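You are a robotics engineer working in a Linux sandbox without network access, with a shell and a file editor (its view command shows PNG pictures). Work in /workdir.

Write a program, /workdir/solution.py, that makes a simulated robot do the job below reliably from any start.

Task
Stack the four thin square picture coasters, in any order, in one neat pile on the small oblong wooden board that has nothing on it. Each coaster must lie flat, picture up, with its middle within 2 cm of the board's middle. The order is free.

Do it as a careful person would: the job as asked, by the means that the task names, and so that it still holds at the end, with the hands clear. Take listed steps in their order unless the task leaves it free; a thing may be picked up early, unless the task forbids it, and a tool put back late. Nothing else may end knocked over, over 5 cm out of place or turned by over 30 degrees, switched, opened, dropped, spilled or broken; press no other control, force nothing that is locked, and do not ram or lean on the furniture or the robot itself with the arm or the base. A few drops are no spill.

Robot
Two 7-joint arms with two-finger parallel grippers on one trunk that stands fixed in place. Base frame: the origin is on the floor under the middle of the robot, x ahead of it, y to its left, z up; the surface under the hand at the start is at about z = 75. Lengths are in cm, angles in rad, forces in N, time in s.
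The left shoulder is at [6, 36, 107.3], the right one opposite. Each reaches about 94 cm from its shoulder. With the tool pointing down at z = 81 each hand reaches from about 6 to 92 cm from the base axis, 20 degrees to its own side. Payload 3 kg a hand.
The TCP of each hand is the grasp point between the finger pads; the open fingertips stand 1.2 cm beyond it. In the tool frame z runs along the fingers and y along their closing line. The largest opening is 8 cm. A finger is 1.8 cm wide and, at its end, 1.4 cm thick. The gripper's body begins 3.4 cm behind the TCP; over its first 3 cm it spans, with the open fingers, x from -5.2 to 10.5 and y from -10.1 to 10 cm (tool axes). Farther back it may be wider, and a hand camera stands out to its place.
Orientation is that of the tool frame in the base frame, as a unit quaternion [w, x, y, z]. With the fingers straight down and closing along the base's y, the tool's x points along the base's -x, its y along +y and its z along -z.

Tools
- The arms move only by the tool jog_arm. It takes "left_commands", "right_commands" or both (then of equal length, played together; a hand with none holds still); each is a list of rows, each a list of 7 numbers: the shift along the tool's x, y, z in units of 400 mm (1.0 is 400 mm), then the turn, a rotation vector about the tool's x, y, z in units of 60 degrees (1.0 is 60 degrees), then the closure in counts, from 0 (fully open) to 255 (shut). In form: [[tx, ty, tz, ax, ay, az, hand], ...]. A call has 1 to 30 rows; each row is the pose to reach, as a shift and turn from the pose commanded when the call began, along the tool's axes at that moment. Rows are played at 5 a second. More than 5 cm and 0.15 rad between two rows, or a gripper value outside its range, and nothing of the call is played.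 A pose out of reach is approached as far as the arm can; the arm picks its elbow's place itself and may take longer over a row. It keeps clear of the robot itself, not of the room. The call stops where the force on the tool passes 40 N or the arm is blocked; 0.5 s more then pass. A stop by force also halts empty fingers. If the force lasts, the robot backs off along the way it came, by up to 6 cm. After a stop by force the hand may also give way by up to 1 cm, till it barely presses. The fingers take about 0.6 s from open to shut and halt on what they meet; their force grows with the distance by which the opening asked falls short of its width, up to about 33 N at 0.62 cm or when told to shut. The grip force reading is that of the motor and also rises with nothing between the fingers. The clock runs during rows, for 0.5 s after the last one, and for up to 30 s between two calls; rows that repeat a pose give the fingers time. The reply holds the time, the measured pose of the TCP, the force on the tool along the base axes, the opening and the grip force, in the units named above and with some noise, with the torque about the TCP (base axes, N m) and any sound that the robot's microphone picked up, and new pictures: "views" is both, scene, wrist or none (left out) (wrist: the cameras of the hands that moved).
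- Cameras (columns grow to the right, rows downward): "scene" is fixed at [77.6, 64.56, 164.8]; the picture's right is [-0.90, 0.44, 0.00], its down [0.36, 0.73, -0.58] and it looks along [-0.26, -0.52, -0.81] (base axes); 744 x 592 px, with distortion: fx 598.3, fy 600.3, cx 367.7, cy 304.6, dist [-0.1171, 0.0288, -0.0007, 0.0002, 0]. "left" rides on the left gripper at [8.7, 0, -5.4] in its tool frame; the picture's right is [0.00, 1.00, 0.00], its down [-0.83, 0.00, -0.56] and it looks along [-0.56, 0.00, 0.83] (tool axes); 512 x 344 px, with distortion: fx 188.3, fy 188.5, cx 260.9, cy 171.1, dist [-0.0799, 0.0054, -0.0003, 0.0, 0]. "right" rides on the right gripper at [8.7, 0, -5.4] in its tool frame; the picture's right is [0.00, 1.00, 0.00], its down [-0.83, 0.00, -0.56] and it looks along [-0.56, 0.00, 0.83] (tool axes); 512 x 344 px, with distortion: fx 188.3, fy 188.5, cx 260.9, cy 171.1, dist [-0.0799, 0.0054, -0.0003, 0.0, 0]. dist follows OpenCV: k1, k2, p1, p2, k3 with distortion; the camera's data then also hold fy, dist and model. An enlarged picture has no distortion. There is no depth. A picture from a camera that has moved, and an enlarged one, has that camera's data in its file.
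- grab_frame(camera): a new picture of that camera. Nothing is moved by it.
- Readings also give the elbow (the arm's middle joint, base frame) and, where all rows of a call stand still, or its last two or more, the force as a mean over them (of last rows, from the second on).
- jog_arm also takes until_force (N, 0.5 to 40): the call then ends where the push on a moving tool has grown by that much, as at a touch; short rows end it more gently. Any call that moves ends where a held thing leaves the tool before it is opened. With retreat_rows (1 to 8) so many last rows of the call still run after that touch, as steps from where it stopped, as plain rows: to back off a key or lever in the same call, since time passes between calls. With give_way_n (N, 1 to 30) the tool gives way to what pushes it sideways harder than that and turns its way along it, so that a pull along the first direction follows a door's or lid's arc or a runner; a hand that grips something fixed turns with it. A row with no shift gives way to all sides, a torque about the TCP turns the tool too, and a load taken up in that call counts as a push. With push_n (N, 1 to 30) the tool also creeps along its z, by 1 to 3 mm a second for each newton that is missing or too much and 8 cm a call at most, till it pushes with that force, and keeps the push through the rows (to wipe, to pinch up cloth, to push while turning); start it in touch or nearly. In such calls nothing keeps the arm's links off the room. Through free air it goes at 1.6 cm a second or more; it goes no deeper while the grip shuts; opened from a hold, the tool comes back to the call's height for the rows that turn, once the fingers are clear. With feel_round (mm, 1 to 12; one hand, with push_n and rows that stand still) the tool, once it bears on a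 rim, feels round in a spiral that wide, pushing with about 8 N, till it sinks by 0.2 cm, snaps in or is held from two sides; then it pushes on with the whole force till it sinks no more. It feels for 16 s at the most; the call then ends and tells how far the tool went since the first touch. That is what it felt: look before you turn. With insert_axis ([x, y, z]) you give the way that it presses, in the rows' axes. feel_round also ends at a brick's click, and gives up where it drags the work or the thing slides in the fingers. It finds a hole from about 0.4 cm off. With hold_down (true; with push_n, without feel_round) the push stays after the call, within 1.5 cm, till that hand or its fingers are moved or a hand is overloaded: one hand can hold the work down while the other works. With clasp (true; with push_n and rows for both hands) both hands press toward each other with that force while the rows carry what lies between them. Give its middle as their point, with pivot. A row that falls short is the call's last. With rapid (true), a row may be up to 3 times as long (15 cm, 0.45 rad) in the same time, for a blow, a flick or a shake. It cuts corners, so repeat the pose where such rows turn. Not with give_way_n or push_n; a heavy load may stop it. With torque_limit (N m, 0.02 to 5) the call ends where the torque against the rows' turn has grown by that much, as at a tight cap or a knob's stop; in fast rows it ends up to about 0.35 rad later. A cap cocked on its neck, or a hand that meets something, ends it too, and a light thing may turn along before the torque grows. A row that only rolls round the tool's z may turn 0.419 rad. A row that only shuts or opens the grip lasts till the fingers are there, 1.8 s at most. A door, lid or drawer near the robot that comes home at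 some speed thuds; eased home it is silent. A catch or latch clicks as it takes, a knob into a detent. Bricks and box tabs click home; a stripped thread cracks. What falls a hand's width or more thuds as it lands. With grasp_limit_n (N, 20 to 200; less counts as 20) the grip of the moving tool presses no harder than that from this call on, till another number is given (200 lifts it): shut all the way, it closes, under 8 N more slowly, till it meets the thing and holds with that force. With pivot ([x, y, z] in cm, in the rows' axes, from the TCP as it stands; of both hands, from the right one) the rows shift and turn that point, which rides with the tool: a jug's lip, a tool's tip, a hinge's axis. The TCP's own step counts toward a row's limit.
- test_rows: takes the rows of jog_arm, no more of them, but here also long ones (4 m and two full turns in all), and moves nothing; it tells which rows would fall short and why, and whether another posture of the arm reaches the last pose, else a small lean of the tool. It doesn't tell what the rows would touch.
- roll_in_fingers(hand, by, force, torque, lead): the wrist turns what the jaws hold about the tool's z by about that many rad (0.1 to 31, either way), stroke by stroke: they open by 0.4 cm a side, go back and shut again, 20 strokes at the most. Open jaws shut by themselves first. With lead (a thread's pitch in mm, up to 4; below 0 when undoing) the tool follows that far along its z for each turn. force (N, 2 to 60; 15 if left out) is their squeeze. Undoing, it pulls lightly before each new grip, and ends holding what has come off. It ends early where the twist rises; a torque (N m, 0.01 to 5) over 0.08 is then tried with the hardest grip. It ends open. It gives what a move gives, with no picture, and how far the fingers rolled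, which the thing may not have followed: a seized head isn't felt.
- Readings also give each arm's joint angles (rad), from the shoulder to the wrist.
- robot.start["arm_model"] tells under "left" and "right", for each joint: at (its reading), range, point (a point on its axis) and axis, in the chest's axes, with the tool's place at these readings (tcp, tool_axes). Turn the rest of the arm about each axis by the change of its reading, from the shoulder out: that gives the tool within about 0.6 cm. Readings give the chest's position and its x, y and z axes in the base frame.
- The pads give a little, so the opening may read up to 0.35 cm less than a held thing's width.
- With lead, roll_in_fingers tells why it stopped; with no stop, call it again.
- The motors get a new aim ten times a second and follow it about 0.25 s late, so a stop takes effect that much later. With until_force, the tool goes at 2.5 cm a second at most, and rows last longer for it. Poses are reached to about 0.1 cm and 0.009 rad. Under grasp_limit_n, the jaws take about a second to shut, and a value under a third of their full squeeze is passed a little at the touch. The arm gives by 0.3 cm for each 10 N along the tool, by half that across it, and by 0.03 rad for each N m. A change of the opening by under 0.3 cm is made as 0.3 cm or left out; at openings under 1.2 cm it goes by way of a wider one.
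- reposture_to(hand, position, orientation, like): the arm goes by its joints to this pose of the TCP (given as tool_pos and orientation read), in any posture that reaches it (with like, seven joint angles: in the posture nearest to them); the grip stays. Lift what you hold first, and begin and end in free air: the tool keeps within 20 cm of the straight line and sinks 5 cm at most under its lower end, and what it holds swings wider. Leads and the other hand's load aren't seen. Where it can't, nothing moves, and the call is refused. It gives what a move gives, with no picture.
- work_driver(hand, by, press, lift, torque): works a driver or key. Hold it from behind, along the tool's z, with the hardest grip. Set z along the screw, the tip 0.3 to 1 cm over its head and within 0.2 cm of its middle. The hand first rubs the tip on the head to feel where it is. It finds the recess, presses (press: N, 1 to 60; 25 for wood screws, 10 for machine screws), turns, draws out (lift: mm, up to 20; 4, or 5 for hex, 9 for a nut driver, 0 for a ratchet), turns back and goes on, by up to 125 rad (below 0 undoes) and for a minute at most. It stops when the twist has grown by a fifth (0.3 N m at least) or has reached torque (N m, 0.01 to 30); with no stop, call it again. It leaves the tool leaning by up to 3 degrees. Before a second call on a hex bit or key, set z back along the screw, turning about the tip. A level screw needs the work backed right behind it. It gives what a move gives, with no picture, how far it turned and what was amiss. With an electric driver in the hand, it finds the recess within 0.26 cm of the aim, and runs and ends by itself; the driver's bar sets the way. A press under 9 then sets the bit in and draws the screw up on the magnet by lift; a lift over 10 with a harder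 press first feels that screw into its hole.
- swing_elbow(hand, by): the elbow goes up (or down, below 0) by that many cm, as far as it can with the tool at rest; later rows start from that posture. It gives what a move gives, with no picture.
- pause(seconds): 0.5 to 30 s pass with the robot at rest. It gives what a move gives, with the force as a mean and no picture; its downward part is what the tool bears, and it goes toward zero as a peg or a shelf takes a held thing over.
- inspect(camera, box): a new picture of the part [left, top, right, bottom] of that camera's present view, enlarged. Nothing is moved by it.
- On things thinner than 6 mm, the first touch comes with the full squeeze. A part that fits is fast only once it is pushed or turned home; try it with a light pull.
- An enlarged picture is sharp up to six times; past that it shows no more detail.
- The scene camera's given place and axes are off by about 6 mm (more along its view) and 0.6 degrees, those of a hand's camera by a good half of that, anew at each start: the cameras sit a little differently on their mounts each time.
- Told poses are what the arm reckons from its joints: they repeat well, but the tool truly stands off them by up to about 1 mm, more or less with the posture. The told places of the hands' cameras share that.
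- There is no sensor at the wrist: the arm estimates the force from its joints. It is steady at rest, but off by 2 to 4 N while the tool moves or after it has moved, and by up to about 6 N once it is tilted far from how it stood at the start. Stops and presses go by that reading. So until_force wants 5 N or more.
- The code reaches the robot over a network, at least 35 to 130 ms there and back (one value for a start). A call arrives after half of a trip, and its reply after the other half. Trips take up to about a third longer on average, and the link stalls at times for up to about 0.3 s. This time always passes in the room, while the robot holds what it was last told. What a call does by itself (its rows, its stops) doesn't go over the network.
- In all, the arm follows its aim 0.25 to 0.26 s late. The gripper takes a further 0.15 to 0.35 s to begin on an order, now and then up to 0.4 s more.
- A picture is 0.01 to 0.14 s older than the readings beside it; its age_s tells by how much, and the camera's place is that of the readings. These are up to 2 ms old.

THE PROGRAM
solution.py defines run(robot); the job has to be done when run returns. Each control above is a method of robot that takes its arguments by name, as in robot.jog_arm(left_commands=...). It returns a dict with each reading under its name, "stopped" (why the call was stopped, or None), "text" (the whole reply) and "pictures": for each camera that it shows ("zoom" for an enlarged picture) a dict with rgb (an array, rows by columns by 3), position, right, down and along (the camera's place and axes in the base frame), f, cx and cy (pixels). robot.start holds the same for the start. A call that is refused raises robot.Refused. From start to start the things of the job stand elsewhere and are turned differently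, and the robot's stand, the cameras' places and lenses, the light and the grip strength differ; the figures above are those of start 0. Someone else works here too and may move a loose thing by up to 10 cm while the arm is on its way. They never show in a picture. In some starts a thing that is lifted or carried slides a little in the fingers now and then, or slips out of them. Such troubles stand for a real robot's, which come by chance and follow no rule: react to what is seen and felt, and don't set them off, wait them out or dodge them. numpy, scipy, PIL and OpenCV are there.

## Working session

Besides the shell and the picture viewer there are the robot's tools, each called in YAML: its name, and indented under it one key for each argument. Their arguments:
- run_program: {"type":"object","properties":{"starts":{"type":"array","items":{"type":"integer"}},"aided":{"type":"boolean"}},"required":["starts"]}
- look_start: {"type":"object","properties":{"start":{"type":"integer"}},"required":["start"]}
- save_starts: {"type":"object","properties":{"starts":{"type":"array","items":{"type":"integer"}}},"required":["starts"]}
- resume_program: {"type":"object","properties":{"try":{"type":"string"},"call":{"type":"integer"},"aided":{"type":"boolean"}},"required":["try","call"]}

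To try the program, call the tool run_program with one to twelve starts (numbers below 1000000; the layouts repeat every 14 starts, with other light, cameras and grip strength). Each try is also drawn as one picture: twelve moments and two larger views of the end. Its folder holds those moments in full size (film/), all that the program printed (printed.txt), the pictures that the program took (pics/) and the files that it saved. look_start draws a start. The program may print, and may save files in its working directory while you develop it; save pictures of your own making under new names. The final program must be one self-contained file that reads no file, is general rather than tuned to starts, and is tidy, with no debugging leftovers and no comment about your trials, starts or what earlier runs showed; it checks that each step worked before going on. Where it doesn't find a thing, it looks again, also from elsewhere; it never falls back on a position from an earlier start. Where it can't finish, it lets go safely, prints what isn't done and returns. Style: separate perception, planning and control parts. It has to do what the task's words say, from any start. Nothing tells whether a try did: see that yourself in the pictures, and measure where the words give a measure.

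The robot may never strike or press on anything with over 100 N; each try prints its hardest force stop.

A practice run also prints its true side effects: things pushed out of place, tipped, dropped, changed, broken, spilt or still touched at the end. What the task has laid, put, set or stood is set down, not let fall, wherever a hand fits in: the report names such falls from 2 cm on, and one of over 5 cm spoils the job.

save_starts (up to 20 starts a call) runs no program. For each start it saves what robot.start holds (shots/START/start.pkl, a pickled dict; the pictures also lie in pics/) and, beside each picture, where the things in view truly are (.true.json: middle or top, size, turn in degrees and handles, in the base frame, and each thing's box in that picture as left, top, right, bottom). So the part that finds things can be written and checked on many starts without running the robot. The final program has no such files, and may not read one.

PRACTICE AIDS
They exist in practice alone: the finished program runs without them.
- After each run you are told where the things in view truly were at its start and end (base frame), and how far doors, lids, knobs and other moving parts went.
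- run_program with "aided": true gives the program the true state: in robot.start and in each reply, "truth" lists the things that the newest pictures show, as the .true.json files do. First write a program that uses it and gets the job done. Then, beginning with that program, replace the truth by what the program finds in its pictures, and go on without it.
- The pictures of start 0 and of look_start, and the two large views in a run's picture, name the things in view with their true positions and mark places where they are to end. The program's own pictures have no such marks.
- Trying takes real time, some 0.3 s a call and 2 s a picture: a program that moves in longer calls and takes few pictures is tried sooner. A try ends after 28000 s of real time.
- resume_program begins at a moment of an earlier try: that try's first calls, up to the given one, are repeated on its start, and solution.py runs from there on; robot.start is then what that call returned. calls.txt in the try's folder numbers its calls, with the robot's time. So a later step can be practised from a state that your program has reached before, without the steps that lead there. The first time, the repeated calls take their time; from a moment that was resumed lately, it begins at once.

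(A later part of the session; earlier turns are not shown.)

```bash
cd /tmp; tail -14 sim_lateoff/log.txt | cut -c1-220; grep -e calibrate -e feel_table sim_low/log.txt | cut -c1-50,200-; grep -m1 -B9 'PRINT Setback' sim_low/log.txt | cut -c1-220; grep -A8 'carry.*z76.70' sim_slide/log.txt | cut -c1-200
```

```text
[ 60  50.0]   track_board 2 views -> 9.05 S([66.03  9.06] -7 z75.00 s0.92)
[ 60  50.0]   find_slabs 2 views [9.50 9.50 0.50] 77.70   -> [] 
[ 60  50.0]   locate 2 views S([66.03  9.06] -7 z77.70 s0.99)   -> None 
[ 60  50.0]   stack raised the coaster is not seen on the middle of the board 
[ 60  50.0] PRINT Setback: the coaster is not seen on the middle of the board
[ 61  51.0] NOTE jog_arm None ['']
[ 61  51.0]   locate 3 views S([66.03  9.06] -7 z75.00 s0.92)    -> S([66.    9.07] -7 z75.00 s0.97) 
[ 61  51.0]   track_board 3 views -> 0.00 S([66.03  9.06] -7 z75.00 s0.92)
[ 61  51.0]   find_slabs 3 views [9.50 9.50 0.50] 77.70   -> [S([65.97  9.19] -7 z77.70 s0.73)] 
[ 61  51.0]   locate 3 views S([66.03  9.06] -7 z77.70 s0.99)   -> S([66.    9.17] -7 z77.70 s0.73) 
[ 61  51.0]   find_slabs 3 views [9.50 9.50 0.50] 75.00 -> [S([65.97 -1.76] -7 z75.00 s0.78)] 
[ 61  51.0]   update 3 views -> None board S([66.03  9.06] -7 z75.00 s0.92) loose [] pile [S([66.02  9.04] -7 z76.20 s0.98) S([65.99  9.03] -7 z76.70 s0.98) S([66.01  9.07] -7 z77.20 s0.98) S([66.    9.17] -7 z77.70 s0.7
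[ 61  51.0] PRINT 4 of 4 coasters are stacked on the board.
[ 61  51.0] real 24 s, cpu 225 s
[  4   4.0]   calibrate 10 views [S([46.1 18. ] -1> -0.12 
[  7   7.0]   feel_table  right  -> -0.30 
[ 19  16.0] STACK S([65.93 19.94] -39 z74.70 s0.98) Clasp([65.93 19.94] -39 lean 0 back 1.4)
[ 20  17.0] NOTE jog_arm None ['']
[ 20  17.0]   locate 2 views S([65.93 19.94] -39 z74.70 s0.98)    -> S([65.97 19.98] -39 z74.70 s0.97) 
[ 20  17.0]   track_coaster 2 views S([65.93 19.94] -39 z74.70 s0.98) -> 0.05 
[ 21  18.0] NOTE jog_arm None ['']
[ 21  18.0]   find_slabs 2 views [9.50 9.50 0.50] 74.70   -> [] 
[ 21  18.0]   locate 2 views S([65.97 19.98] -39 z74.70 s0.98)    -> None 
[ 21  18.0]   track_coaster 2 views S([65.97 19.98] -39 z74.70 s0.98) -> None 
[ 21  18.0]   stack raised a coaster is not seen where it is expected 
[ 21  18.0] PRINT Setback: a coaster is not seen where it is expected
[ 25  21.0]   carry S([65.99  0.01] -7 z76.70 s0.99) 78.20 -> None lag [0.05 0.4  0.  ] [-0.05 -0.4   0.  ]
[ 25  21.0]   locate 3 views S([65.99  0.01] -7 z75.00 s0.99)    -> S([66.03  0.11] -7 z75.00 s0.94) 
[ 25  21.0]   track_board 3 views S([65.99  0.01] -7 z76.70 s0.99) -> 0.00 S([65.99  0.01] -7 z75.00 s0.99)
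[ 26  22.0] NOTE jog_arm None ['']
[ 26  22.0]   locate 2 views S([65.99  0.01] -7 z75.00 s0.99)    -> S([66.01 -0.04] -7 z75.00 s0.97) 
[ 26  22.0]   track_board 2 views -> 0.00 S([65.99  0.01] -7 z75.00 s0.99)
[ 26  22.0]   find_slabs 2 views [9.50 9.50 0.50] 76.70   -> [] 
[ 26  22.0]   locate 2 views S([65.99  0.01] -7 z76.70 s0.99)   -> S([66.16  0.01] -7 z76.70 s0.68) 
[ 27  23.0] NOTE jog_arm None ['']
```

```bash
cd /workdir && wc -l src/*.py && cat src/a_geom.py src/b_see.py
```

```text
  130 src/a_geom.py
  275 src/b_see.py
  166 src/c_map.py
  327 src/d_plan.py
  213 src/e_ctl.py
  190 src/f_job.py
   58 src/z_debug.py
 1359 total
"""Stack the four picture coasters in one pile on the empty wooden board.

A coaster is wider than a gripper opens, so it is lifted between the shut
fingers of both hands.  One that lies where only a single hand can get at it is
first pushed or dragged across the table by that hand.

Lengths are in cm and angles in rad, in the robot's base frame.
"""
from collections import Counter, namedtuple
from copy import copy
from dataclasses import dataclass, replace
from itertools import product

import cv2
import numpy as np
from scipy import ndimage
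from scipy.optimize import least_squares
from scipy.spatial.transform import Rotation
from scipy.stats import siegelslopes

# =============================================================================
# Geometry
# =============================================================================

DEG = np.pi / 180
UP = np.array([0.0, 0.0, 1.0])
SIDES = {"left": 1, "right": -1}
TABLE_Z = 75.0
COASTER = (9.5, 9.5, 0.5)
BOARD = (19.0, 11.0, 1.2)
COASTER_COUNT = 4
FINGERTIP = 1.2
WRIST_BEHIND_TCP = 20.7
WRIST_OFFSET = 8.8

Pose = namedtuple("Pose", "position rotation")


def turn(vector):
    """Rotation matrix of a rotation vector."""
    return Rotation.from_rotvec(vector).as_matrix()


def turn_between(first, second):
    """Rotation vector from one orientation to another, in the axes of the first."""
    return Rotation.from_matrix(first.T @ second).as_rotvec()


def pointing_down(yaw):
    """Tool orientation with the fingers straight down."""
    return turn(yaw * UP) @ np.diag([-1.0, 1.0, -1.0])


def wrap(angle, period):
    """The equivalent angle nearest to zero."""
    return (angle + period / 2) % period - period / 2


def at_height(xy, z):
    """Points (..., 2) of the plane as points (..., 3) at height z."""
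    xy = np.asarray(xy, float)
    return np.stack(np.broadcast_arrays(xy[..., 0], xy[..., 1], z), axis=-1)


def lattice(*axes):
    """All combinations of the given coordinates, as an array of points."""
    return np.stack(np.meshgrid(*axes, indexing="ij"), axis=-1).astype(float)


def norm(vectors):
    return np.linalg.norm(vectors, axis=-1)


@dataclass(eq=False)
class Slab:
    """A flat box that lies level, with its underside at the height base."""

    size: tuple
    centre: np.ndarray
    yaw: float
    base: float
    score: float = 0.0

    @property
    def top(self):
        return self.base + self.size[2]

    @property
    def axes(self):
        return turn(self.yaw * UP)[:2, :2].T

    def points(self, local):
        """Places on the slab, from coordinates that run from -1 to 1 across it."""
        return self.centre + (np.asarray(local) * self.size[:2] / 2) @ self.axes

    def corners(self, scale):
        """The eight corners, of a slab that much longer and wider."""
        xy = self.points(lattice((-scale, scale), (-scale, scale))).reshape(-1, 1, 2)
        return at_height(xy, np.array([self.base, self.top])).reshape(-1, 3)

    def outline(self, count):
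        """Points (4, count, 2) along the four sides, and the normals (4, 1, 2)."""
        normals = np.array([[1, 0], [0, 1], [-1, 0], [0, -1]])[:, None]
        along = np.linspace(-0.85, 0.85, count)[:, None] * normals[..., ::-1]
        return self.points(normals + along), normals @ self.axes

    def distance(self, xy):
        """How far points lie outside the outline; below zero inside it."""
        beyond = np.abs((xy - self.centre) @ self.axes.T) - np.array(self.size[:2]) / 2
        return norm(np.maximum(beyond, 0)) + np.minimum(beyond.max(axis=-1), 0)


def tool_pose(reply, hand):
    w, x, y, z = reply[hand + "_orientation"]
    return Pose(np.array(reply[hand + "_tool_pos"], float), Rotation.from_quat([x, y, z, w]).as_matrix())


def shoulder(hand):
    return np.array([6.0, 36.0 * SIDES[hand], 107.3])


def yaw_and_tilt(hand, rotation):
    """An orientation as a yaw within the wrist's range, followed by a tilt about a level axis."""
    axis = np.cross(-UP, rotation[:, 2])
    tilt = axis / max(norm(axis), 1e-9) * np.arcsin(min(norm(axis), 1))
    level = turn(-tilt) @ rotation
    middle = -50 * DEG * SIDES[hand]
    return np.array([middle + wrap(np.arctan2(-level[1, 0], -level[0, 0]) - middle, 2 * np.pi), *tilt[:2]])


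# =============================================================================
# Perception
# =============================================================================

AREA = np.array([[26.0, -66.0], [106.0, 66.0]])
COLOUR_AXES = np.array([[0.2, -1.0, -0.5], [0.2, 0.0, 1.0], [0.2, 1.0, -0.5]], np.float32)
EDGE_CELL = 0.3
EDGE_SLOPE = 0.25
# Scores that show a slab: in a known place, in a new one, and beyond doubt.
KNOWN_SCORE, NEW_SCORE, CLEAR_SCORE = 0.68, 0.72, 0.88
PILE_TOLERANCE = 1.6
# How far from the expected outline edges are sought, round by round; on the pile they lie close together.
WIDE, NARROW = (1.0, 0.7), (0.5, 0.4)
# Share of a slab's thickness at which a side that faces the camera shows its edge.
FLANK = {COASTER: 0.5, BOARD: 0.25}


def robot_parts(reply, camera):
    """Point sets whose convex hulls cover the arms, hands, fingers and other cameras."""
    ball = lattice(*[(-1, -0.4, 0.4, 1)] * 3).reshape(-1, 3)
    ball /= norm(ball)[:, None]
    for hand in SIDES:
        position, rotation = tool_pose(reply, hand)
        gap = reply[hand + "_grip_width"] / 2
        shapes = [lattice((-2.6, 2.6), np.linspace(-10.6, 10.6, 9), (-11, -3.4)),
                  lattice((-5.4, 0), (-3, 3), (-9, -3.4)),
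                  np.concatenate([4 * ball + [0, 0, -14], 3.6 * ball + [0, 7, -14]])]
        if camera != hand:
            shapes.append(np.concatenate([2.4 * ball + [9.4, 0, -6.4], ball + [2, 0, -11]]))
        for side in (1, -1):
            tip = lattice((-1.1, 1.1), (gap - 0.4, gap + 1.9), (1.6,))
            root = lattice((-1.4, 1.4), (gap - 0.4, gap + 3.2), (-3.7, -2))
            shapes.append(np.concatenate([tip, root], axis=2) * [1, side, 1])
        for shape in shapes:
            yield position + shape.reshape(-1, 3) @ rotation.T
        axis, elbow = rotation[:, 2], np.array(reply[hand + "_elbow"], float)
        flange = position - WRIST_BEHIND_TCP * axis
        across = np.cross(np.cross(axis, elbow - flange), axis)
        wrist = flange + WRIST_OFFSET * across / norm(across)
        for start, end, radius in ((flange + 7 * axis, flange - 4 * axis, 5.5), (flange, wrist, 6.5),
                                   (wrist, elbow, 8.5), (elbow, shoulder(hand), 9.0)):
            yield np.concatenate([start + radius * ball, end + radius * ball])


class View:
    """One picture with its camera.  mount is that camera's shared shift and turn."""

    def __init__(self, picture, mount, parts):
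        self.mount = mount
        self.told_position = np.array(picture["position"], float)
        self.told_axes = np.array([picture[key] for key in ("right", "down", "along")], float)
        self.focal = np.array([picture["f"], picture.get("fy", picture["f"])])
        self.middle = np.array([picture["cx"], picture["cy"]])
        self.distortion = picture.get("dist", (0, 0, 0, 0, 0))
        self.rgb = cv2.GaussianBlur(np.asarray(picture["rgb"], np.float32), (0, 0), 0.7)
        self.colour = np.log(self.rgb + 15) @ COLOUR_AXES
        self.unhidden = np.ones(self.rgb.shape[:2], np.float32)
        self.hide(parts)

    def hide(self, parts):
        """Count as out of sight what lies behind the convex hulls of these point sets."""
        self.unhidden = self.unhidden.copy()
        for part in parts:
            ahead = part[self.rays(part)[:, 2] > 0.5]
            if len(ahead) > 2:
                cv2.fillConvexPoly(self.unhidden, cv2.convexHull(self.pixels(ahead).astype(np.int32)), 0)
        return self

    @property
    def position(self):
        return self.told_position + self.mount[:3] @ self.told_axes

    @property
    def axes(self):
        return turn(self.mount[3:]) @ self.told_axes

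    def rays(self, points):
        return (points - self.position) @ self.axes.T

    def pixels(self, points):
        rays = self.rays(points)
        depth = np.maximum(rays[..., 2], 0.3 * norm(rays[..., :2]) + 1e-6)
        x, y = rays[..., 0] / depth, rays[..., 1] / depth
        k1, k2, p1, p2, k3 = self.distortion
        r2 = np.minimum(x * x + y * y, 4.5)
        radial = 1 + r2 * (k1 + r2 * (k2 + r2 * k3))
        bent = np.stack([x * radial + 2 * p1 * x * y + p2 * (r2 + 2 * x * x),
                         y * radial + 2 * p2 * x * y + p1 * (r2 + 2 * y * y)], axis=-1)
        return bent * self.focal + self.middle

    def sample(self, image, points):
        """The image's values at points of the room, and which of them are in sight."""
        shape = points.shape[:-1]
        pixels = self.pixels(points).reshape(-1, shape[-1], 2).astype(np.float32)
        values = cv2.remap(image, pixels, None, cv2.INTER_LINEAR, borderMode=cv2.BORDER_REPLICATE)
        seen = cv2.remap(self.unhidden, pixels, None, cv2.INTER_LINEAR) > 0.99
        return values.reshape(shape + image.shape[2:]), seen.reshape(shape)

    def grain(self, points):
        """The length that one pixel covers on a level surface."""
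        offset = self.position - points
        distance = norm(offset)
        return distance / self.focal[0] * np.sqrt(distance / np.maximum(offset[..., 2], 0.1))


def edge_field(views, points):
    """Colour edges on a level grid, as complex numbers at twice their direction."""
    total, weights = 0, 1e-6
    for view in views:
        colour, seen = view.sample(view.colour, points)
        slope_x, slope_y = np.gradient(cv2.GaussianBlur(colour, (0, 0), 0.8), EDGE_CELL, axis=(0, 1))
        field = ((slope_x + 1j * slope_y) ** 2).sum(axis=-1)
        weight = seen / (view.grain(points) ** 2 + 0.04) ** 2
        total = total + weight * field / (np.abs(field) + EDGE_SLOPE ** 2)
        weights = weights + weight
    return (total / weights).astype(np.complex64)


def propose_slabs(views, size, base, area):
    """The places in an area where edges best form a rectangle of that size."""
    pad = int(np.hypot(*size[:2]) / 2 / EDGE_CELL) + 1
    grid = lattice(*[np.arange(low - pad * EDGE_CELL, high + pad * EDGE_CELL, EDGE_CELL)
                     for low, high in area.T])
    field = edge_field(views, at_height(grid, base + 0.7 * size[2]))
    grid = grid[pad:-pad, pad:-pad]
    rows, columns = grid.shape[:2]
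    yaws = np.arange(0, 90 if size[0] == size[1] else 180, 5) * DEG
    scores = []
    for yaw in yaws:
        aligned = (field * np.exp(-2j * yaw)).real.astype(np.float32)
        cells = np.rint(Slab(size, np.zeros(2), yaw, base).outline(10)[0] / EDGE_CELL).astype(int) + pad
        sides = np.array([(-1) ** k * sum(aligned[i:i + rows, j:j + columns] for i, j in side) / len(side)
                          for k, side in enumerate(cells)])
        scores.append(0.7 * sides.mean(axis=0) + 0.3 * sides.min(axis=0))
    best, which = np.max(scores, axis=0), np.argmax(scores, axis=0)
    peaks = np.argwhere((best == ndimage.maximum_filter(best, 11)) & (best > 0.2))
    slabs = [Slab(size, grid[i, j], yaws[which[i, j]], base, best[i, j]) for i, j in peaks]
    return sorted(slabs, key=lambda slab: -slab.score)[:8]


EdgePoints = namedtuple("EdgePoints", "view rays side height spread sharp")


def trace_edges(view, slab, reach):
    """Look for the slab's outline in one view, up to reach from where it is expected."""
    points, normals = slab.outline(12)
    eye = view.position - at_height(points, slab.top)
    slant = (eye[..., :2] * normals).sum(axis=-1) / eye[..., 2]
    height = slab.size[2] * np.where(slant > 0, FLANK[slab.size], 1.0)
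    parallax = np.abs(slant) * np.where(slant > 0, 0.4 * slab.size[2], 0.15)
    steps = np.linspace(-reach, reach, 41)
    lines = at_height(points[:, :, None] + steps[:, None] * normals[:, :, None], slab.base + height[..., None])
    colour, seen = view.sample(view.colour, lines)
    step = steps[1] - steps[0]
    slope = norm(ndimage.gaussian_filter1d(colour, 0.08 / step, axis=2, order=1, mode="nearest")) / step
    peak = np.argmax(slope * np.exp(-0.5 * (steps / reach) ** 2), axis=2)
    side, place = np.nonzero(seen.all(axis=2))
    found = side, place, peak[side, place]
    spread = 0.05 + 0.4 * view.grain(lines[found]) + parallax[side, place]
    return EdgePoints(view, view.rays(lines[found]), side, height[side, place], spread, slope[found] > EDGE_SLOPE)


def misfit(edges, slab):
    """How far traced points lie off the slab's outline, in units of their spread."""
    directions, eye = edges.rays @ edges.view.axes, edges.view.position
    xy = eye[:2] + directions[:, :2] * ((slab.base + edges.height - eye[2]) / directions[:, 2])[:, None]
    normals = np.concatenate([slab.axes, -slab.axes])[edges.side]
    half = np.array(slab.size)[edges.side % 2] / 2
    return (((xy - slab.centre) * normals).sum(axis=1) - half) / edges.spread * edges.sharp


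def agreement(traces, slab):
    """The share of the slab's outline that traced edges confirm; its weakest side counts extra."""
    agrees = np.concatenate([edges.sharp & (np.abs(misfit(edges, slab)) < 1.3 + 0.1 / edges.spread)
                             for edges in traces])
    weights = 1 / (np.concatenate([edges.spread for edges in traces]) + 0.05)
    sides = np.concatenate([edges.side for edges in traces])
    confirmed, traced = np.bincount(sides, weights * agrees, 4), np.bincount(sides, weights, 4)
    overall = confirmed.sum() / (traced.sum() + 10)
    return 0.7 * overall + 0.3 * ((confirmed + 7 * overall) / (traced + 7)).min()


def moved(slab, change):
    return replace(slab, centre=slab.centre + change[:2], yaw=slab.yaw + change[2])


def fit_slab(views, slab, reaches=WIDE):
    """Settle a slab on the edges near it, and score it."""
    for reach in reaches:
        traces = [trace_edges(view, slab, reach) for view in views]

        def residuals(change):
            return np.concatenate([misfit(edges, moved(slab, change)) for edges in traces] + [change * [1, 1, 5]])

        slab = moved(slab, least_squares(residuals, np.zeros(3), loss="cauchy", x_scale=[1, 1, 0.2]).x)
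    return replace(slab, score=agreement(traces, slab))


def calibrate(views, slabs, mounts):
    """Correct the camera mounts so that all views agree; returns the rise of the table."""
    play = np.concatenate([np.repeat([0.6, 0.6 * DEG], 3) * (1 if name == "scene" else 0.6) for name in mounts])
    rise = 0.0
    for reach in (1.6, 0.8):
        pairs = [(k, view, fit_slab([view], slab, (reach, 0.7)))
                 for view in views for k, slab in enumerate(slabs)]
        traces = [(k, trace_edges(view, fitted, 0.6)) for k, view, fitted in pairs if fitted.score > KNOWN_SCORE]

        def apply(values):
            for mount, value in zip(mounts.values(), values[:len(play)].reshape(-1, 6)):
                mount[:] = value
            changes = values[len(play):-1].reshape(-1, 3)
            return [replace(moved(slab, change), base=TABLE_Z + values[-1]) for slab, change in zip(slabs, changes)]

        def residuals(values):
            trial = apply(values)
            errors = np.concatenate([misfit(edges, trial[k]) for k, edges in traces] + [[0.0]])
            return np.concatenate([0.5 * errors / (1 + errors ** 2) ** 0.35, values[:len(play)] / play,
                                   [values[-1] / 0.2]])

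        first = np.concatenate([*mounts.values(), np.zeros(3 * len(slabs)), [rise]])
        values = least_squares(residuals, first, x_scale="jac", max_nfev=12, ftol=1e-3).x
        slabs, rise = apply(values), values[-1]
    return rise


def blueness(views, slab, lengthwise=np.linspace(-0.8, 0.8, 9)):
    """Log ratio of blue to red at places across the slab's face that are in sight."""
    points = at_height(slab.points(lattice(lengthwise, np.linspace(-0.8, 0.8, 9))), slab.top)
    total, weights = 0, 0
    for view in views:
        colour, seen = view.sample(view.colour, points)
        weight = seen / view.grain(points) ** 3
        total, weights = total + weight * colour[..., 1], weights + weight
    return total[weights > 0] / weights[weights > 0]


def has_right_colours(views, slab):
    """A coaster's picture is much bluer than wood; at least one end of the board shows pale wood."""
    if slab.size == COASTER:
        values = blueness(views, slab)
        return len(values) > 9 and np.percentile(values, 70) > -0.3
    ends = [blueness(views, slab, (0.76 * end, 0.88 * end)) for end in (1, -1)]
    return any(len(values) > 5 and -1.0 < np.median(values) < -0.3 and np.ptp(np.percentile(values, [15, 85])) < 0.35
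               for values in ends)


def confirm(views, slab, reaches, least_score):
    """The slab, measured anew, if it is seen about there; else None."""
    fitted = fit_slab(views, slab, reaches)
    return fitted if fitted.score > least_score and has_right_colours(views, fitted) else None


def find_slabs(views, size, base, area=AREA, reaches=WIDE):
    """All slabs of one kind in an area, the clearest first."""
    confirmed = (confirm(views, slab, reaches, NEW_SCORE) for slab in propose_slabs(views, size, base, area))
    slabs = []
    for slab in sorted(filter(None, confirmed), key=lambda slab: -slab.score):
        if all(norm(slab.centre - other.centre) > 0.7 * size[1] for other in slabs):
            slabs.append(slab)
    return slabs


def locate(views, expected, area, reaches=WIDE, plausible=None):
    """The slab where it is expected, unless it shows better elsewhere in the area; None if it is not seen."""
    there = confirm(views, expected, reaches, KNOWN_SCORE)
    if there and there.score > CLEAR_SCORE:
        return there
    other = next(filter(plausible, find_slabs(views, expected.size, expected.base, area, reaches)), None)
    return other if there is None or (other and other.score > there.score + 0.08) else there


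def around(slab, distance):
    return slab.centre + [[-distance], [distance]]
```

```bash
cd /workdir && cat src/c_map.py src/d_plan.py
```

```text
def wood_masks(view, table_z):
    """Pixels that have the hue of the table, and those that also have its depth of colour."""
    red, green, blue = np.moveaxis(view.rgb, -1, 0)
    tint = np.dstack([(green - blue) / np.maximum(red - blue, 1), (red - blue) / (red + 10)])
    values, seen = view.sample(tint, at_height(lattice(range(50, 96, 2), range(-40, 41, 2)), table_z))
    if seen.sum() < 50:
        return None
    hue, depth = np.median(values[seen], axis=0)
    alike = np.abs(tint[..., 0] - hue + 0.02) < 0.1
    return np.dstack([alike & (tint[..., 1] > 0.5 * depth), tint[..., 1] > 0.68 * depth]).astype(np.float32)


def map_table(views, slabs, table_z):
    """On a 1 cm grid: how far inside the table a cell is, and how high the clutter on it.

    Space counts as empty where the cameras see bare table or a slab through it.
    """
    grid = lattice(*[np.arange(low, high + 1) for low, high in AREA.T])
    levels = np.arange(0.0, 17.0)
    voxels = at_height(grid[:, :, None], table_z + levels).reshape(len(grid), -1, 3)
    votes, looks = 0, 0
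    for view in views:
        masks = wood_masks(view, table_z)
        if masks is None:
            continue
        for slab in slabs:
            cv2.fillConvexPoly(masks, cv2.convexHull(view.pixels(slab.corners(1.15)).astype(np.int32)), (1, 1))
        values, seen = view.sample(masks, voxels)
        votes, looks = votes + values * seen[..., None], looks + seen[..., None]
    share = (votes / np.maximum(looks, 1)).reshape(*grid.shape[:2], len(levels), 2)

    depth = np.cumsum((share[::-1, :, 0, 1] > 0.6) - 0.15, axis=0)[::-1]
    slope, edge = siegelslopes(grid[np.argmax(depth, axis=0), 0, 0], grid[0, :, 1])
    inside = grid[..., 0] + 0.5 - (edge + slope * grid[..., 1])

    filled = (share[..., 0] < 0.25) & (inside > 2)[..., None]
    filled = ndimage.binary_opening(filled, np.ones((2, 2, 1)))
    bridged = ndimage.binary_dilation(filled, np.ones((1, 1, 3)))
    filled &= ndimage.binary_propagation(filled & (levels == 2), mask=bridged)
    return inside, np.where(filled, levels, 0).max(axis=-1)


def on_map(values, xy):
    cells = np.clip(np.rint(xy - AREA[0]).astype(int), 0, np.array(values.shape) - 1)
    return values[cells[..., 0], cells[..., 1]]


class World:
    """What is known of the table: the board, the pile, the loose coasters and the clutter."""

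    def __init__(self):
        self.mounts = {camera: np.zeros(6) for camera in ("scene", *SIDES)}
        self.table_z = TABLE_Z
        self.board = self.inside = self.clutter = None
        self.pile, self.loose = [], []

    @property
    def missing(self):
        return COASTER_COUNT - len(self.pile) - len(self.loose)

    @property
    def next_place(self):
        """A coaster as it would lie on top of the pile."""
        return replace(self.board, size=COASTER, base=self.board.top + len(self.pile) * COASTER[2])

    @property
    def strays(self):
        """Coasters that lie on the board or the pile, but not as they should."""
        return [coaster for coaster in self.loose if coaster.base > self.table_z + 0.1]

    def others(self, coaster=None):
        return [slab for slab in (self.board, *self.pile, *self.loose) if slab not in (coaster, None)]

    def views(self, reply):
        return [View(picture, self.mounts[camera], robot_parts(reply, camera))
                for camera, picture in reply["pictures"].items()]

    def set_table_height(self, z, doubt):
        """Take over a measured height, if it differs by more than the doubt in it."""
        if abs(z - self.table_z) > doubt:
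            for slab in self.others():
                slab.base += z - self.table_z
            self.table_z = z

    def calibrate(self, views):
        """Calibrate the cameras on the board and the coasters, while all of them lie on the table."""
        marks = (propose_slabs(views, COASTER, self.table_z, AREA)[:COASTER_COUNT]
                 + propose_slabs(views, BOARD, self.table_z, AREA)[:1])
        rise = calibrate(views, [mark for mark in marks if has_right_colours(views, mark)], self.mounts)
        self.set_table_height(TABLE_Z + rise, 0.4)

    def survey(self, views):
        """Find the board and the loose coasters afresh, and map the clutter."""
        if self.board is None or self.track_board(views) is None:
            boards = find_slabs(views, BOARD, self.table_z)
            self.board = min(boards, key=lambda board: np.std(blueness(views, board)), default=None)
        self.loose, self.clutter = self.strays, None
        self.update(views)
        self.inside, self.clutter = map_table(views, self.others(), self.table_z)

    def is_bare_table(self, xy):
        return ((self.board is None or self.board.distance(xy) > 1)
                and (self.clutter is None or on_map(self.clutter, xy) == 0))

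    def update(self, views):
        """Follow the board, the pile and the loose coasters.  A hidden coaster stays where it was seen."""
        if self.board:
            self.track_pile(views)
        found = [slab for slab in find_slabs(views, COASTER, self.table_z) if self.is_bare_table(slab.centre)]
        del self.pile[max(COASTER_COUNT - sum(slab.score > CLEAR_SCORE for slab in found), 0):]
        unseen = [old for old in self.loose if all(norm(old.centre - new.centre) > 8 for new in found)]
        self.loose = (found + unseen)[:COASTER_COUNT - len(self.pile)]

    def track_board(self, views, *held):
        """Look for the board; returns how far it has gone, or None if it is not seen.  The pile rides with it."""
        old, riders = self.board, self.pile + self.strays
        views = [copy(view).hide(slab.corners(1.05) for slab in (*riders, *held)) for view in views]
        new = locate(views, old, around(old, 13), WIDE, lambda board: abs(wrap(board.yaw - old.yaw, np.pi)) < 60 * DEG)
        if new is None:
            return None
        if norm(new.centre - old.centre) < 0.6:
            return 0.0
        new.yaw = old.yaw + wrap(new.yaw - old.yaw, np.pi)
        for slab in riders:
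            slab.centre = new.centre + (slab.centre - old.centre) @ old.axes.T @ new.axes
            slab.yaw += new.yaw - old.yaw
        self.board = new
        return norm(new.centre - old.centre)

    def track_pile(self, views):
        """Tells whether the top coaster is seen on the board's middle; one seen off it is loose again."""
        if self.track_board(views) is None or not self.pile:
            return False
        top = locate(views, self.pile[-1], around(self.board, 8), NARROW)
        if top is None:
            return False
        if norm(top.centre - self.board.centre) < PILE_TOLERANCE:
            self.pile[-1] = top
            return True
        if top.score > CLEAR_SCORE:
            self.pile.pop()
            self.loose.append(top)
        return False

    def find_dropped(self, views):
        """Look on the board and the pile for a coaster that went missing on its way there."""
        for base in {self.board.top, self.next_place.base}:
            for slab in find_slabs(views, COASTER, base, around(self.board, 8), NARROW):
                is_new = all(norm(slab.centre - other.centre) > 1 for other in self.pile + self.loose)
                if self.missing and is_new and slab.score > CLEAR_SCORE:
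                    self.loose.append(slab)

    def track_coaster(self, views, coaster):
        """Look for a loose coaster near its last place; returns how far it has gone, or None if it is not seen."""

        def is_no_other(slab):
            return all(other.distance(slab.centre) > 1 or other.top < slab.top for other in self.others(coaster))

        new = locate(views, coaster, around(coaster, 13), NARROW if coaster in self.strays else WIDE, is_no_other)
        if new is None:
            return None
        shift = norm(new.centre - coaster.centre)
        coaster.centre, coaster.yaw = new.centre, new.yaw
        return shift


# =============================================================================
# Planning
# =============================================================================

# Distances from the shoulder to the wrist joint; the arm is straight at 72.
FOLDED, LEAST_STRETCH, EASY_STRETCH, FULL_STRETCH = 21.5, 38.0, 68.0, 70.4
SPLAY = 5 * DEG
LANDING_GAP = 0.9
CARRY_CLEARANCE = 1.5
LOOK_HEIGHT = 11.0
CLOSE_LOOK_HEIGHT = 4.5
PUSH_OPENING = 4.0
# Ways to clasp, from the firmest to the one that reaches farthest: the forward
# lean of the hands, and how far behind the coaster's middle the fingertips begin.
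GRIPS = [(0, 1.4), (0, 3.0), (10 * DEG, 3.0), (15 * DEG, 3.4), (20 * DEG, 3.6), (22 * DEG, 4.1)]


def fingertips(opening=0.0):
    """Points on the ends of the fingers, in the tool frame."""
    across = opening / 2 + np.array([0, 0.7, 1.4])
    return lattice((-0.9, 0.9), [*-across, *across], (FINGERTIP,)).reshape(-1, 3)


def hand_underside(opening):
    """Points on the fingers, the gripper's body and the camera, in the tool frame."""
    return np.concatenate([part.reshape(-1, 3) for part in (
        fingertips(opening),
        lattice((-1.1, 1.1), (-2.7 - opening / 2, 2.7 + opening / 2), (-2.0,)),
        lattice((-2.5, 2.5), np.linspace(-10.2, 10.2, 8), (-3.4,)),
        lattice((-5.2,), (-3, 0, 3), (-3.4,)),
        lattice((6.5, 10.5), (-2, 2), (-3.4,)))])


def stretch(hand, pose):
    """Distance from the shoulder to the wrist joint."""
    axis = pose.rotation[:, 2]
    offset = shoulder(hand) - (pose.position - WRIST_BEHIND_TCP * axis)
    along = offset @ axis
    return np.hypot(np.sqrt(norm(offset) ** 2 - along ** 2) - WRIST_OFFSET, along)


class Room:
    """The free space for handling one coaster.  All tests take arrays of places."""

    def __init__(self, world, coaster=None):
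        self.world, self.slabs = world, world.others(coaster)
        disc = norm(lattice(range(-2, 3), range(-2, 3))) < 2.3
        self.roof = world.table_z + ndimage.grey_dilation(np.where(world.clutter > 0, world.clutter + 1, -1),
                                                          footprint=disc)
        self.to_clutter = ndimage.distance_transform_edt(world.clutter == 0)

    def is_free(self, points):
        xy, z = points[..., :2], points[..., 2]
        free = z > on_map(self.roof, xy)
        for slab in self.slabs:
            low = z < slab.top + 0.4
            free[low] &= slab.distance(xy[low]) > 0.45
        return free.all(axis=-1)

    def fits_hand(self, hand, pose, opening=0.0):
        """Whether fingers, hand and wrist keep clear of everything but the handled coaster."""
        flange = -(WRIST_BEHIND_TCP - 5) * pose.rotation[:, 2]
        arcs = np.array([[-np.cos(a), SIDES[hand] * np.sin(a), 0] for a in np.arange(-75, 91, 15) * DEG])
        arcs -= np.outer(arcs @ pose.rotation[:, 2], pose.rotation[:, 2])
        wrist = flange + np.concatenate([8 * arcs, 14 * arcs]) + 3 * UP
        shape = np.concatenate([hand_underside(opening) @ pose.rotation.T, wrist])
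        return self.is_free(pose.position[..., None, :] + shape)

    def margin(self, coaster, centres):
        """The gap between the coaster, were it at these centres, and the nearest other thing."""
        shape = replace(coaster, centre=np.zeros(2))
        ring = lattice(*[np.linspace(-1, 1, 5)] * 2).reshape(-1, 2)
        ring = ring[np.abs(ring).max(axis=1) == 1]
        rim = centres[..., None, :] + shape.points(ring)
        gaps = [on_map(self.to_clutter, rim) - 1]
        for slab in self.slabs:
            gaps += [slab.distance(rim), shape.distance(slab.points(ring) - centres[..., None, :])]
        return np.concatenate(gaps, axis=-1).min(axis=-1)


def probe_pose(world):
    """A hand and its pose for touching the table in a free place, with the arm neither folded nor straight."""
    room, grid = Room(world), lattice(range(56, 73, 2), range(8, 33, 2)).reshape(-1, 2)
    spots = np.concatenate([grid, grid * [1, -1]])
    gaps = [on_map(room.to_clutter, spots) - 8, on_map(world.inside, spots)]
    spot = spots[np.argmax(np.min(gaps + [slab.distance(spots) for slab in room.slabs], axis=0))]
    hand = "left" if spot[1] > 0 else "right"
    return hand, Pose(at_height(spot, world.table_z + FINGERTIP), pointing_down(-90 * DEG * SIDES[hand]))


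@dataclass
class Clasp:
    """Both hands back to back, their shut fingers a gap away from two opposite sides of a coaster."""

    centre: np.ndarray
    yaw: float
    height: float
    gap: float
    lean: float
    back: float

    @property
    def leftward(self):
        return np.array([-np.sin(self.yaw), np.cos(self.yaw), 0])

    def poses(self):
        left = self.leftward
        ahead = np.cross(left, UP)
        poses = {}
        for hand, side in SIDES.items():
            rotation = turn(-side * SPLAY * ahead) @ turn(-self.lean * left) @ pointing_down(self.yaw - side * 90 * DEG)
            corner = rotation @ [-0.9, -1.4 * side, FINGERTIP]
            corner[2] = (fingertips() @ rotation[2]).min()
            offset = side * (COASTER[0] / 2 + self.gap) * left - self.back * ahead - corner
            poses[hand] = Pose(at_height(self.centre, self.height) + offset, rotation)
        return poses

    def toward(self, other, share):
        return Clasp(*[a + (b - a) * share for a, b in zip(vars(self).values(), vars(other).values())])

    def carried_to(self, target):
        """The clasps along the way from here to just over the target."""
        lifted = replace(self, height=max(target.base, self.height) + CARRY_CLEARANCE, gap=0)
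        over = replace(lifted, centre=target.centre, yaw=target.yaw)
        return [lifted.toward(over, share) for share in np.linspace(0, 1, 10)]

    def stretches(self):
        return np.array([stretch(hand, pose) for hand, pose in self.poses().items()])


def pile_target(world):
    """Where the next coaster goes: on the board's middle and square with it, as far as reach allows."""
    board = world.board
    if board is None:
        return None
    square = wrap(board.yaw, 90 * DEG)
    inward = -board.centre / norm(board.centre)
    for short, twist in product((0, 0.6, 1.2), sorted(np.arange(-45, 46, 5) * DEG, key=abs)):
        centre, yaw = board.centre + short * inward, wrap(square + twist, 90 * DEG)
        if Clasp(centre, yaw, board.top, 0, *GRIPS[-1]).stretches().max() < FULL_STRETCH - 0.5 * (short == 0):
            return replace(world.next_place, centre=centre, yaw=yaw)
    return None


def usable_grips(target):
    """The grips with which both arms reach the target."""
    needed = [Clasp(target.centre, target.yaw, target.base, 0, *grip).stretches().max() for grip in GRIPS]
    limit = max(EASY_STRETCH, min(needed[-2], FULL_STRETCH))
    grips = [grip for grip, need in zip(GRIPS, needed) if need <= limit and leaves_wrists_room(target.centre, grip)]
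    return grips[:1] + [grip for grip in grips[1:] if grip[0] <= 15 * DEG]


def leaves_wrists_room(centres, grip):
    """Close to the trunk or far to one side the forearms would meet."""
    return (centres[..., 0] > 36 + 45 * grip[0]) & (np.abs(centres[..., 1]) < 28)


def has_room(room, clasps):
    """Whether both hands, and the coaster between them, keep clear of other things."""
    tests = [room.fits_hand(hand, pose) for clasp in clasps for hand, pose in clasp.poses().items()]
    return np.all(tests + [on_map(room.to_clutter, clasp.centre) > 7.5 for clasp in clasps], axis=0)


def can_clasp(room, coaster, centres, grip, target):
    """Whether the coaster, at each of these centres, could be clasped and carried to the target."""
    pick = Clasp(centres, wrap(coaster.yaw, 90 * DEG), coaster.base, LANDING_GAP, *grip)
    stretches = pick.stretches()
    good = leaves_wrists_room(centres, grip) & (stretches.min(axis=0) > LEAST_STRETCH)
    good &= stretches.max(axis=0) < (FULL_STRETCH if coaster in room.world.strays else EASY_STRETCH)
    for pose in pick.poses().values():
        good &= on_map(room.world.inside, pose.position[..., :2]) > 2.5
    pick = replace(pick, centre=centres[good])
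    landing = [replace(pick, height=coaster.base + 0.45, gap=gap) for gap in (LANDING_GAP, 0)]
    good[good] = has_room(room, landing + pick.carried_to(target))
    return good


def clasp_plans(room, coaster, target):
    """The clasps that could take the coaster from where it lies."""
    for grip in usable_grips(target):
        if can_clasp(room, coaster, coaster.centre[None], grip, target)[0]:
            yield Clasp(coaster.centre, wrap(coaster.yaw, 90 * DEG), coaster.base, LANDING_GAP, *grip)


def slide_route(room, coaster, target):
    """The easiest way over the table to a place where the coaster can be clasped; empty if there is none."""
    first = np.ceil(AREA[0] - coaster.centre).astype(int)
    grid = coaster.centre + first + lattice(*[range(int(span)) for span in AREA[1] - AREA[0]])
    start = tuple(np.clip(-first, 0, np.array(grid.shape[:2]) - 1))
    margin, inside = room.margin(coaster, grid), on_map(room.world.inside, grid)
    allowed = (margin >= min(0.6, margin[start] - 0.1)) & (inside >= min(5.0, inside[start] - 0.1))
    toll = (1 + np.clip(2.5 - margin, 0, 9) + np.clip(8 - inside, 0, 9) / 2
            + np.clip(13 - on_map(room.to_clutter, grid), 0, 9) / 3)
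    toll[~allowed] = np.inf
    goals = (margin > 0.6) & (inside > 5)
    goals[goals] = np.any([can_clasp(room, coaster, grid[goals], grip, target)
                           for grip in usable_grips(target)[:3:2]], axis=0)
    goals = ndimage.binary_erosion(goals, iterations=2) & (norm(grid - coaster.centre) > 2.5)

    moves = [(i, j) for i, j in product((-1, 0, 1), repeat=2) if i or j]
    rows, columns = goals.shape
    cost = np.pad(np.where(goals, 0, np.inf), 1, constant_values=np.inf)
    while True:
        options = np.array([cost[1 + i:1 + i + rows, 1 + j:1 + j + columns] + np.hypot(i, j) * toll
                            for i, j in moves])
        best = np.where(goals, 0, options.min(axis=0))
        if np.array_equal(best, cost[1:-1, 1:-1]):
            break
        cost[1:-1, 1:-1] = best
    if np.isinf(best[start]):
        return []
    cells, choice = [start], options.argmin(axis=0)
    while not goals[cells[-1]]:
        cells.append(tuple(np.add(cells[-1], moves[choice[cells[-1]]])))
    return np.array([grid[cell] for cell in cells])


def first_leg(room, coaster, route):
    """The longest straight shift along a route that passes other things no closer than the route does."""
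    margins = room.margin(coaster, route)
    for end in range(len(route) - 1, 1, -1):
        line = np.linspace(route[0], route[end], end + 1)
        if (room.margin(coaster, line) > np.minimum(margins[:end + 1], 2.0) - 0.4).all():
            return route[end] - route[0]
    return route[1] - route[0]


@dataclass
class Stroke:
    """A straight move of one hand that slides a coaster by shift.

    Open fingers push the coaster from behind; shut ones press on it and drag it.  The hand
    looks from over a spot of the coaster, and its fingers go from spot + begin to spot + end.
    """

    hand: str
    rotation: np.ndarray
    opening: float
    shift: np.ndarray
    spot: np.ndarray
    begin: np.ndarray
    end: np.ndarray

    def poses(self, centre, height):
        """The hand with the lowest part of its fingertips at that height, over the spot of a coaster at centre."""
        tips = fingertips(self.opening) @ self.rotation.T
        lowest = tips[tips[:, 2] < tips[:, 2].min() + 0.01].mean(axis=0)
        return {self.hand: Pose(at_height(centre + self.spot, height) - lowest, self.rotation)}

    def surface(self, coaster):
        """The height of what lies under the fingertips."""
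        return coaster.base if self.opening else coaster.top


def pushes(room, coaster, shift):
    """Strokes, each with a cost, that have a finger on either side of the line through the coaster's middle."""
    ahead = shift / norm(shift)
    across = 0.6 * PUSH_OPENING * np.array([-ahead[1], ahead[0]])
    backward = -np.arange(0, 14, 0.1)[:, None] * ahead

    def behind(offsets, gap):
        """The least move back that takes points on the coaster that far out of it."""
        return backward[np.argmax(coaster.distance(coaster.centre + offsets + backward[:, None]).min(axis=1) > gap)]

    chord = 2 * across + behind(across, 0) - behind(-across, 0)
    for hand, sense in product(SIDES, (1, -1)):
        rotation = pointing_down(np.arctan2(-sense * chord[0], sense * chord[1]))
        tips = (fingertips(PUSH_OPENING) @ rotation.T)[:, :2]
        yield 0, Stroke(hand, rotation, PUSH_OPENING, shift, np.zeros((1, 2)),
                        behind(tips, LANDING_GAP), shift + behind(tips, 0))


def drags(room, coaster, shift):
    """Strokes, each with a cost for every spot, in which an edge of the fingertips grips the coaster's face."""
    tilts = {(0, 20): 0, (0, 30): 0.2, (14, 14): 0.8, (-14, 14): 0.8, (0, 12): 1, (15, 0): 1.5, (-15, 0): 1.5,
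             (0, -14): 1.5}
    spots = coaster.points(lattice(*[(-0.7, -0.35, 0, 0.35, 0.7)] * 2).reshape(-1, 2))
    spots = spots[on_map(room.world.inside, spots) > 3] - coaster.centre
    for (hand, side), yaw, tilt in product(SIDES.items(), range(-195, 91, 15), tilts):
        rotation = pointing_down(side * yaw * DEG) @ turn(np.array([*tilt, 0]) * DEG)
        yield (tilts[tilt] + 0.12 * norm(spots + 0.07 * shift) ** 2,
               Stroke(hand, rotation, 0.0, shift, spots, np.zeros(2), 1.1 * shift))


def effort(room, coaster, stroke, aim):
    """How awkward a stroke is at each of its spots; infinite where the hand has no room or no reach."""
    side = SIDES[stroke.hand]
    places = coaster.centre + np.array([(0, 0), *np.linspace(stroke.begin, stroke.end, 12), stroke.shift])
    heights = np.array([coaster.base + CLOSE_LOOK_HEIGHT, *[stroke.surface(coaster)] * 12, coaster.base + LOOK_HEIGHT])
    yaw = side * yaw_and_tilt(stroke.hand, stroke.rotation)[0] / DEG
    if (side * places[:, 1] < -10).any() or not -196 < yaw < 91:
        return np.inf
    pose = stroke.poses(places[:, None], heights[:, None])[stroke.hand]
    reach = stretch(stroke.hand, pose)
    good = room.fits_hand(stroke.hand, pose, stroke.opening) & (reach > FOLDED) & (reach < FULL_STRETCH - 0.7)
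    cost = 0.5 * norm(turn_between(aim.rotation, stroke.rotation)) + max(yaw, 0) / 45
    return np.where(good.all(axis=0), cost + 0.3 * np.maximum(reach.max(axis=0) - 66, 0), np.inf)


def stroke_plans(room, coaster, shift, aims):
    """Ways for one hand to slide the coaster by that shift, or a part of it; the handiest first."""
    for kind, longest in (pushes, 30), (pushes, 12), (drags, 16), (pushes, 4), (drags, 4):
        plans = []
        for costs, stroke in kind(room, coaster, shift * min(1, longest / norm(shift))):
            costs = costs + effort(room, coaster, stroke, aims[stroke.hand])
            if np.isfinite(costs).any():
                plans.append((costs.min(), replace(stroke, spot=stroke.spot[costs.argmin()])))
        yield from [stroke for _, stroke in sorted(plans, key=lambda plan: plan[0])[:12]]


def next_steps(world, aims):
    """Coasters, each with a clasp or a stroke for it; the most useful step first.  Strays go before all else."""
    target = pile_target(world)
    if target is None:
        return
    coasters = sorted(world.strays or world.loose, key=lambda coaster: norm(coaster.centre - target.centre))
    rooms = {coaster: Room(world, coaster) for coaster in coasters}
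    for coaster, room in rooms.items():
        for clasp in clasp_plans(room, coaster, target):
            yield coaster, clasp
    routes = {coaster: slide_route(room, coaster, target) for coaster, room in rooms.items()}
    for coaster, route in sorted(routes.items(), key=lambda item: len(item[1])):
        if len(route):
            for stroke in stroke_plans(rooms[coaster], coaster, first_leg(rooms[coaster], coaster, route), aims):
                yield coaster, stroke
```

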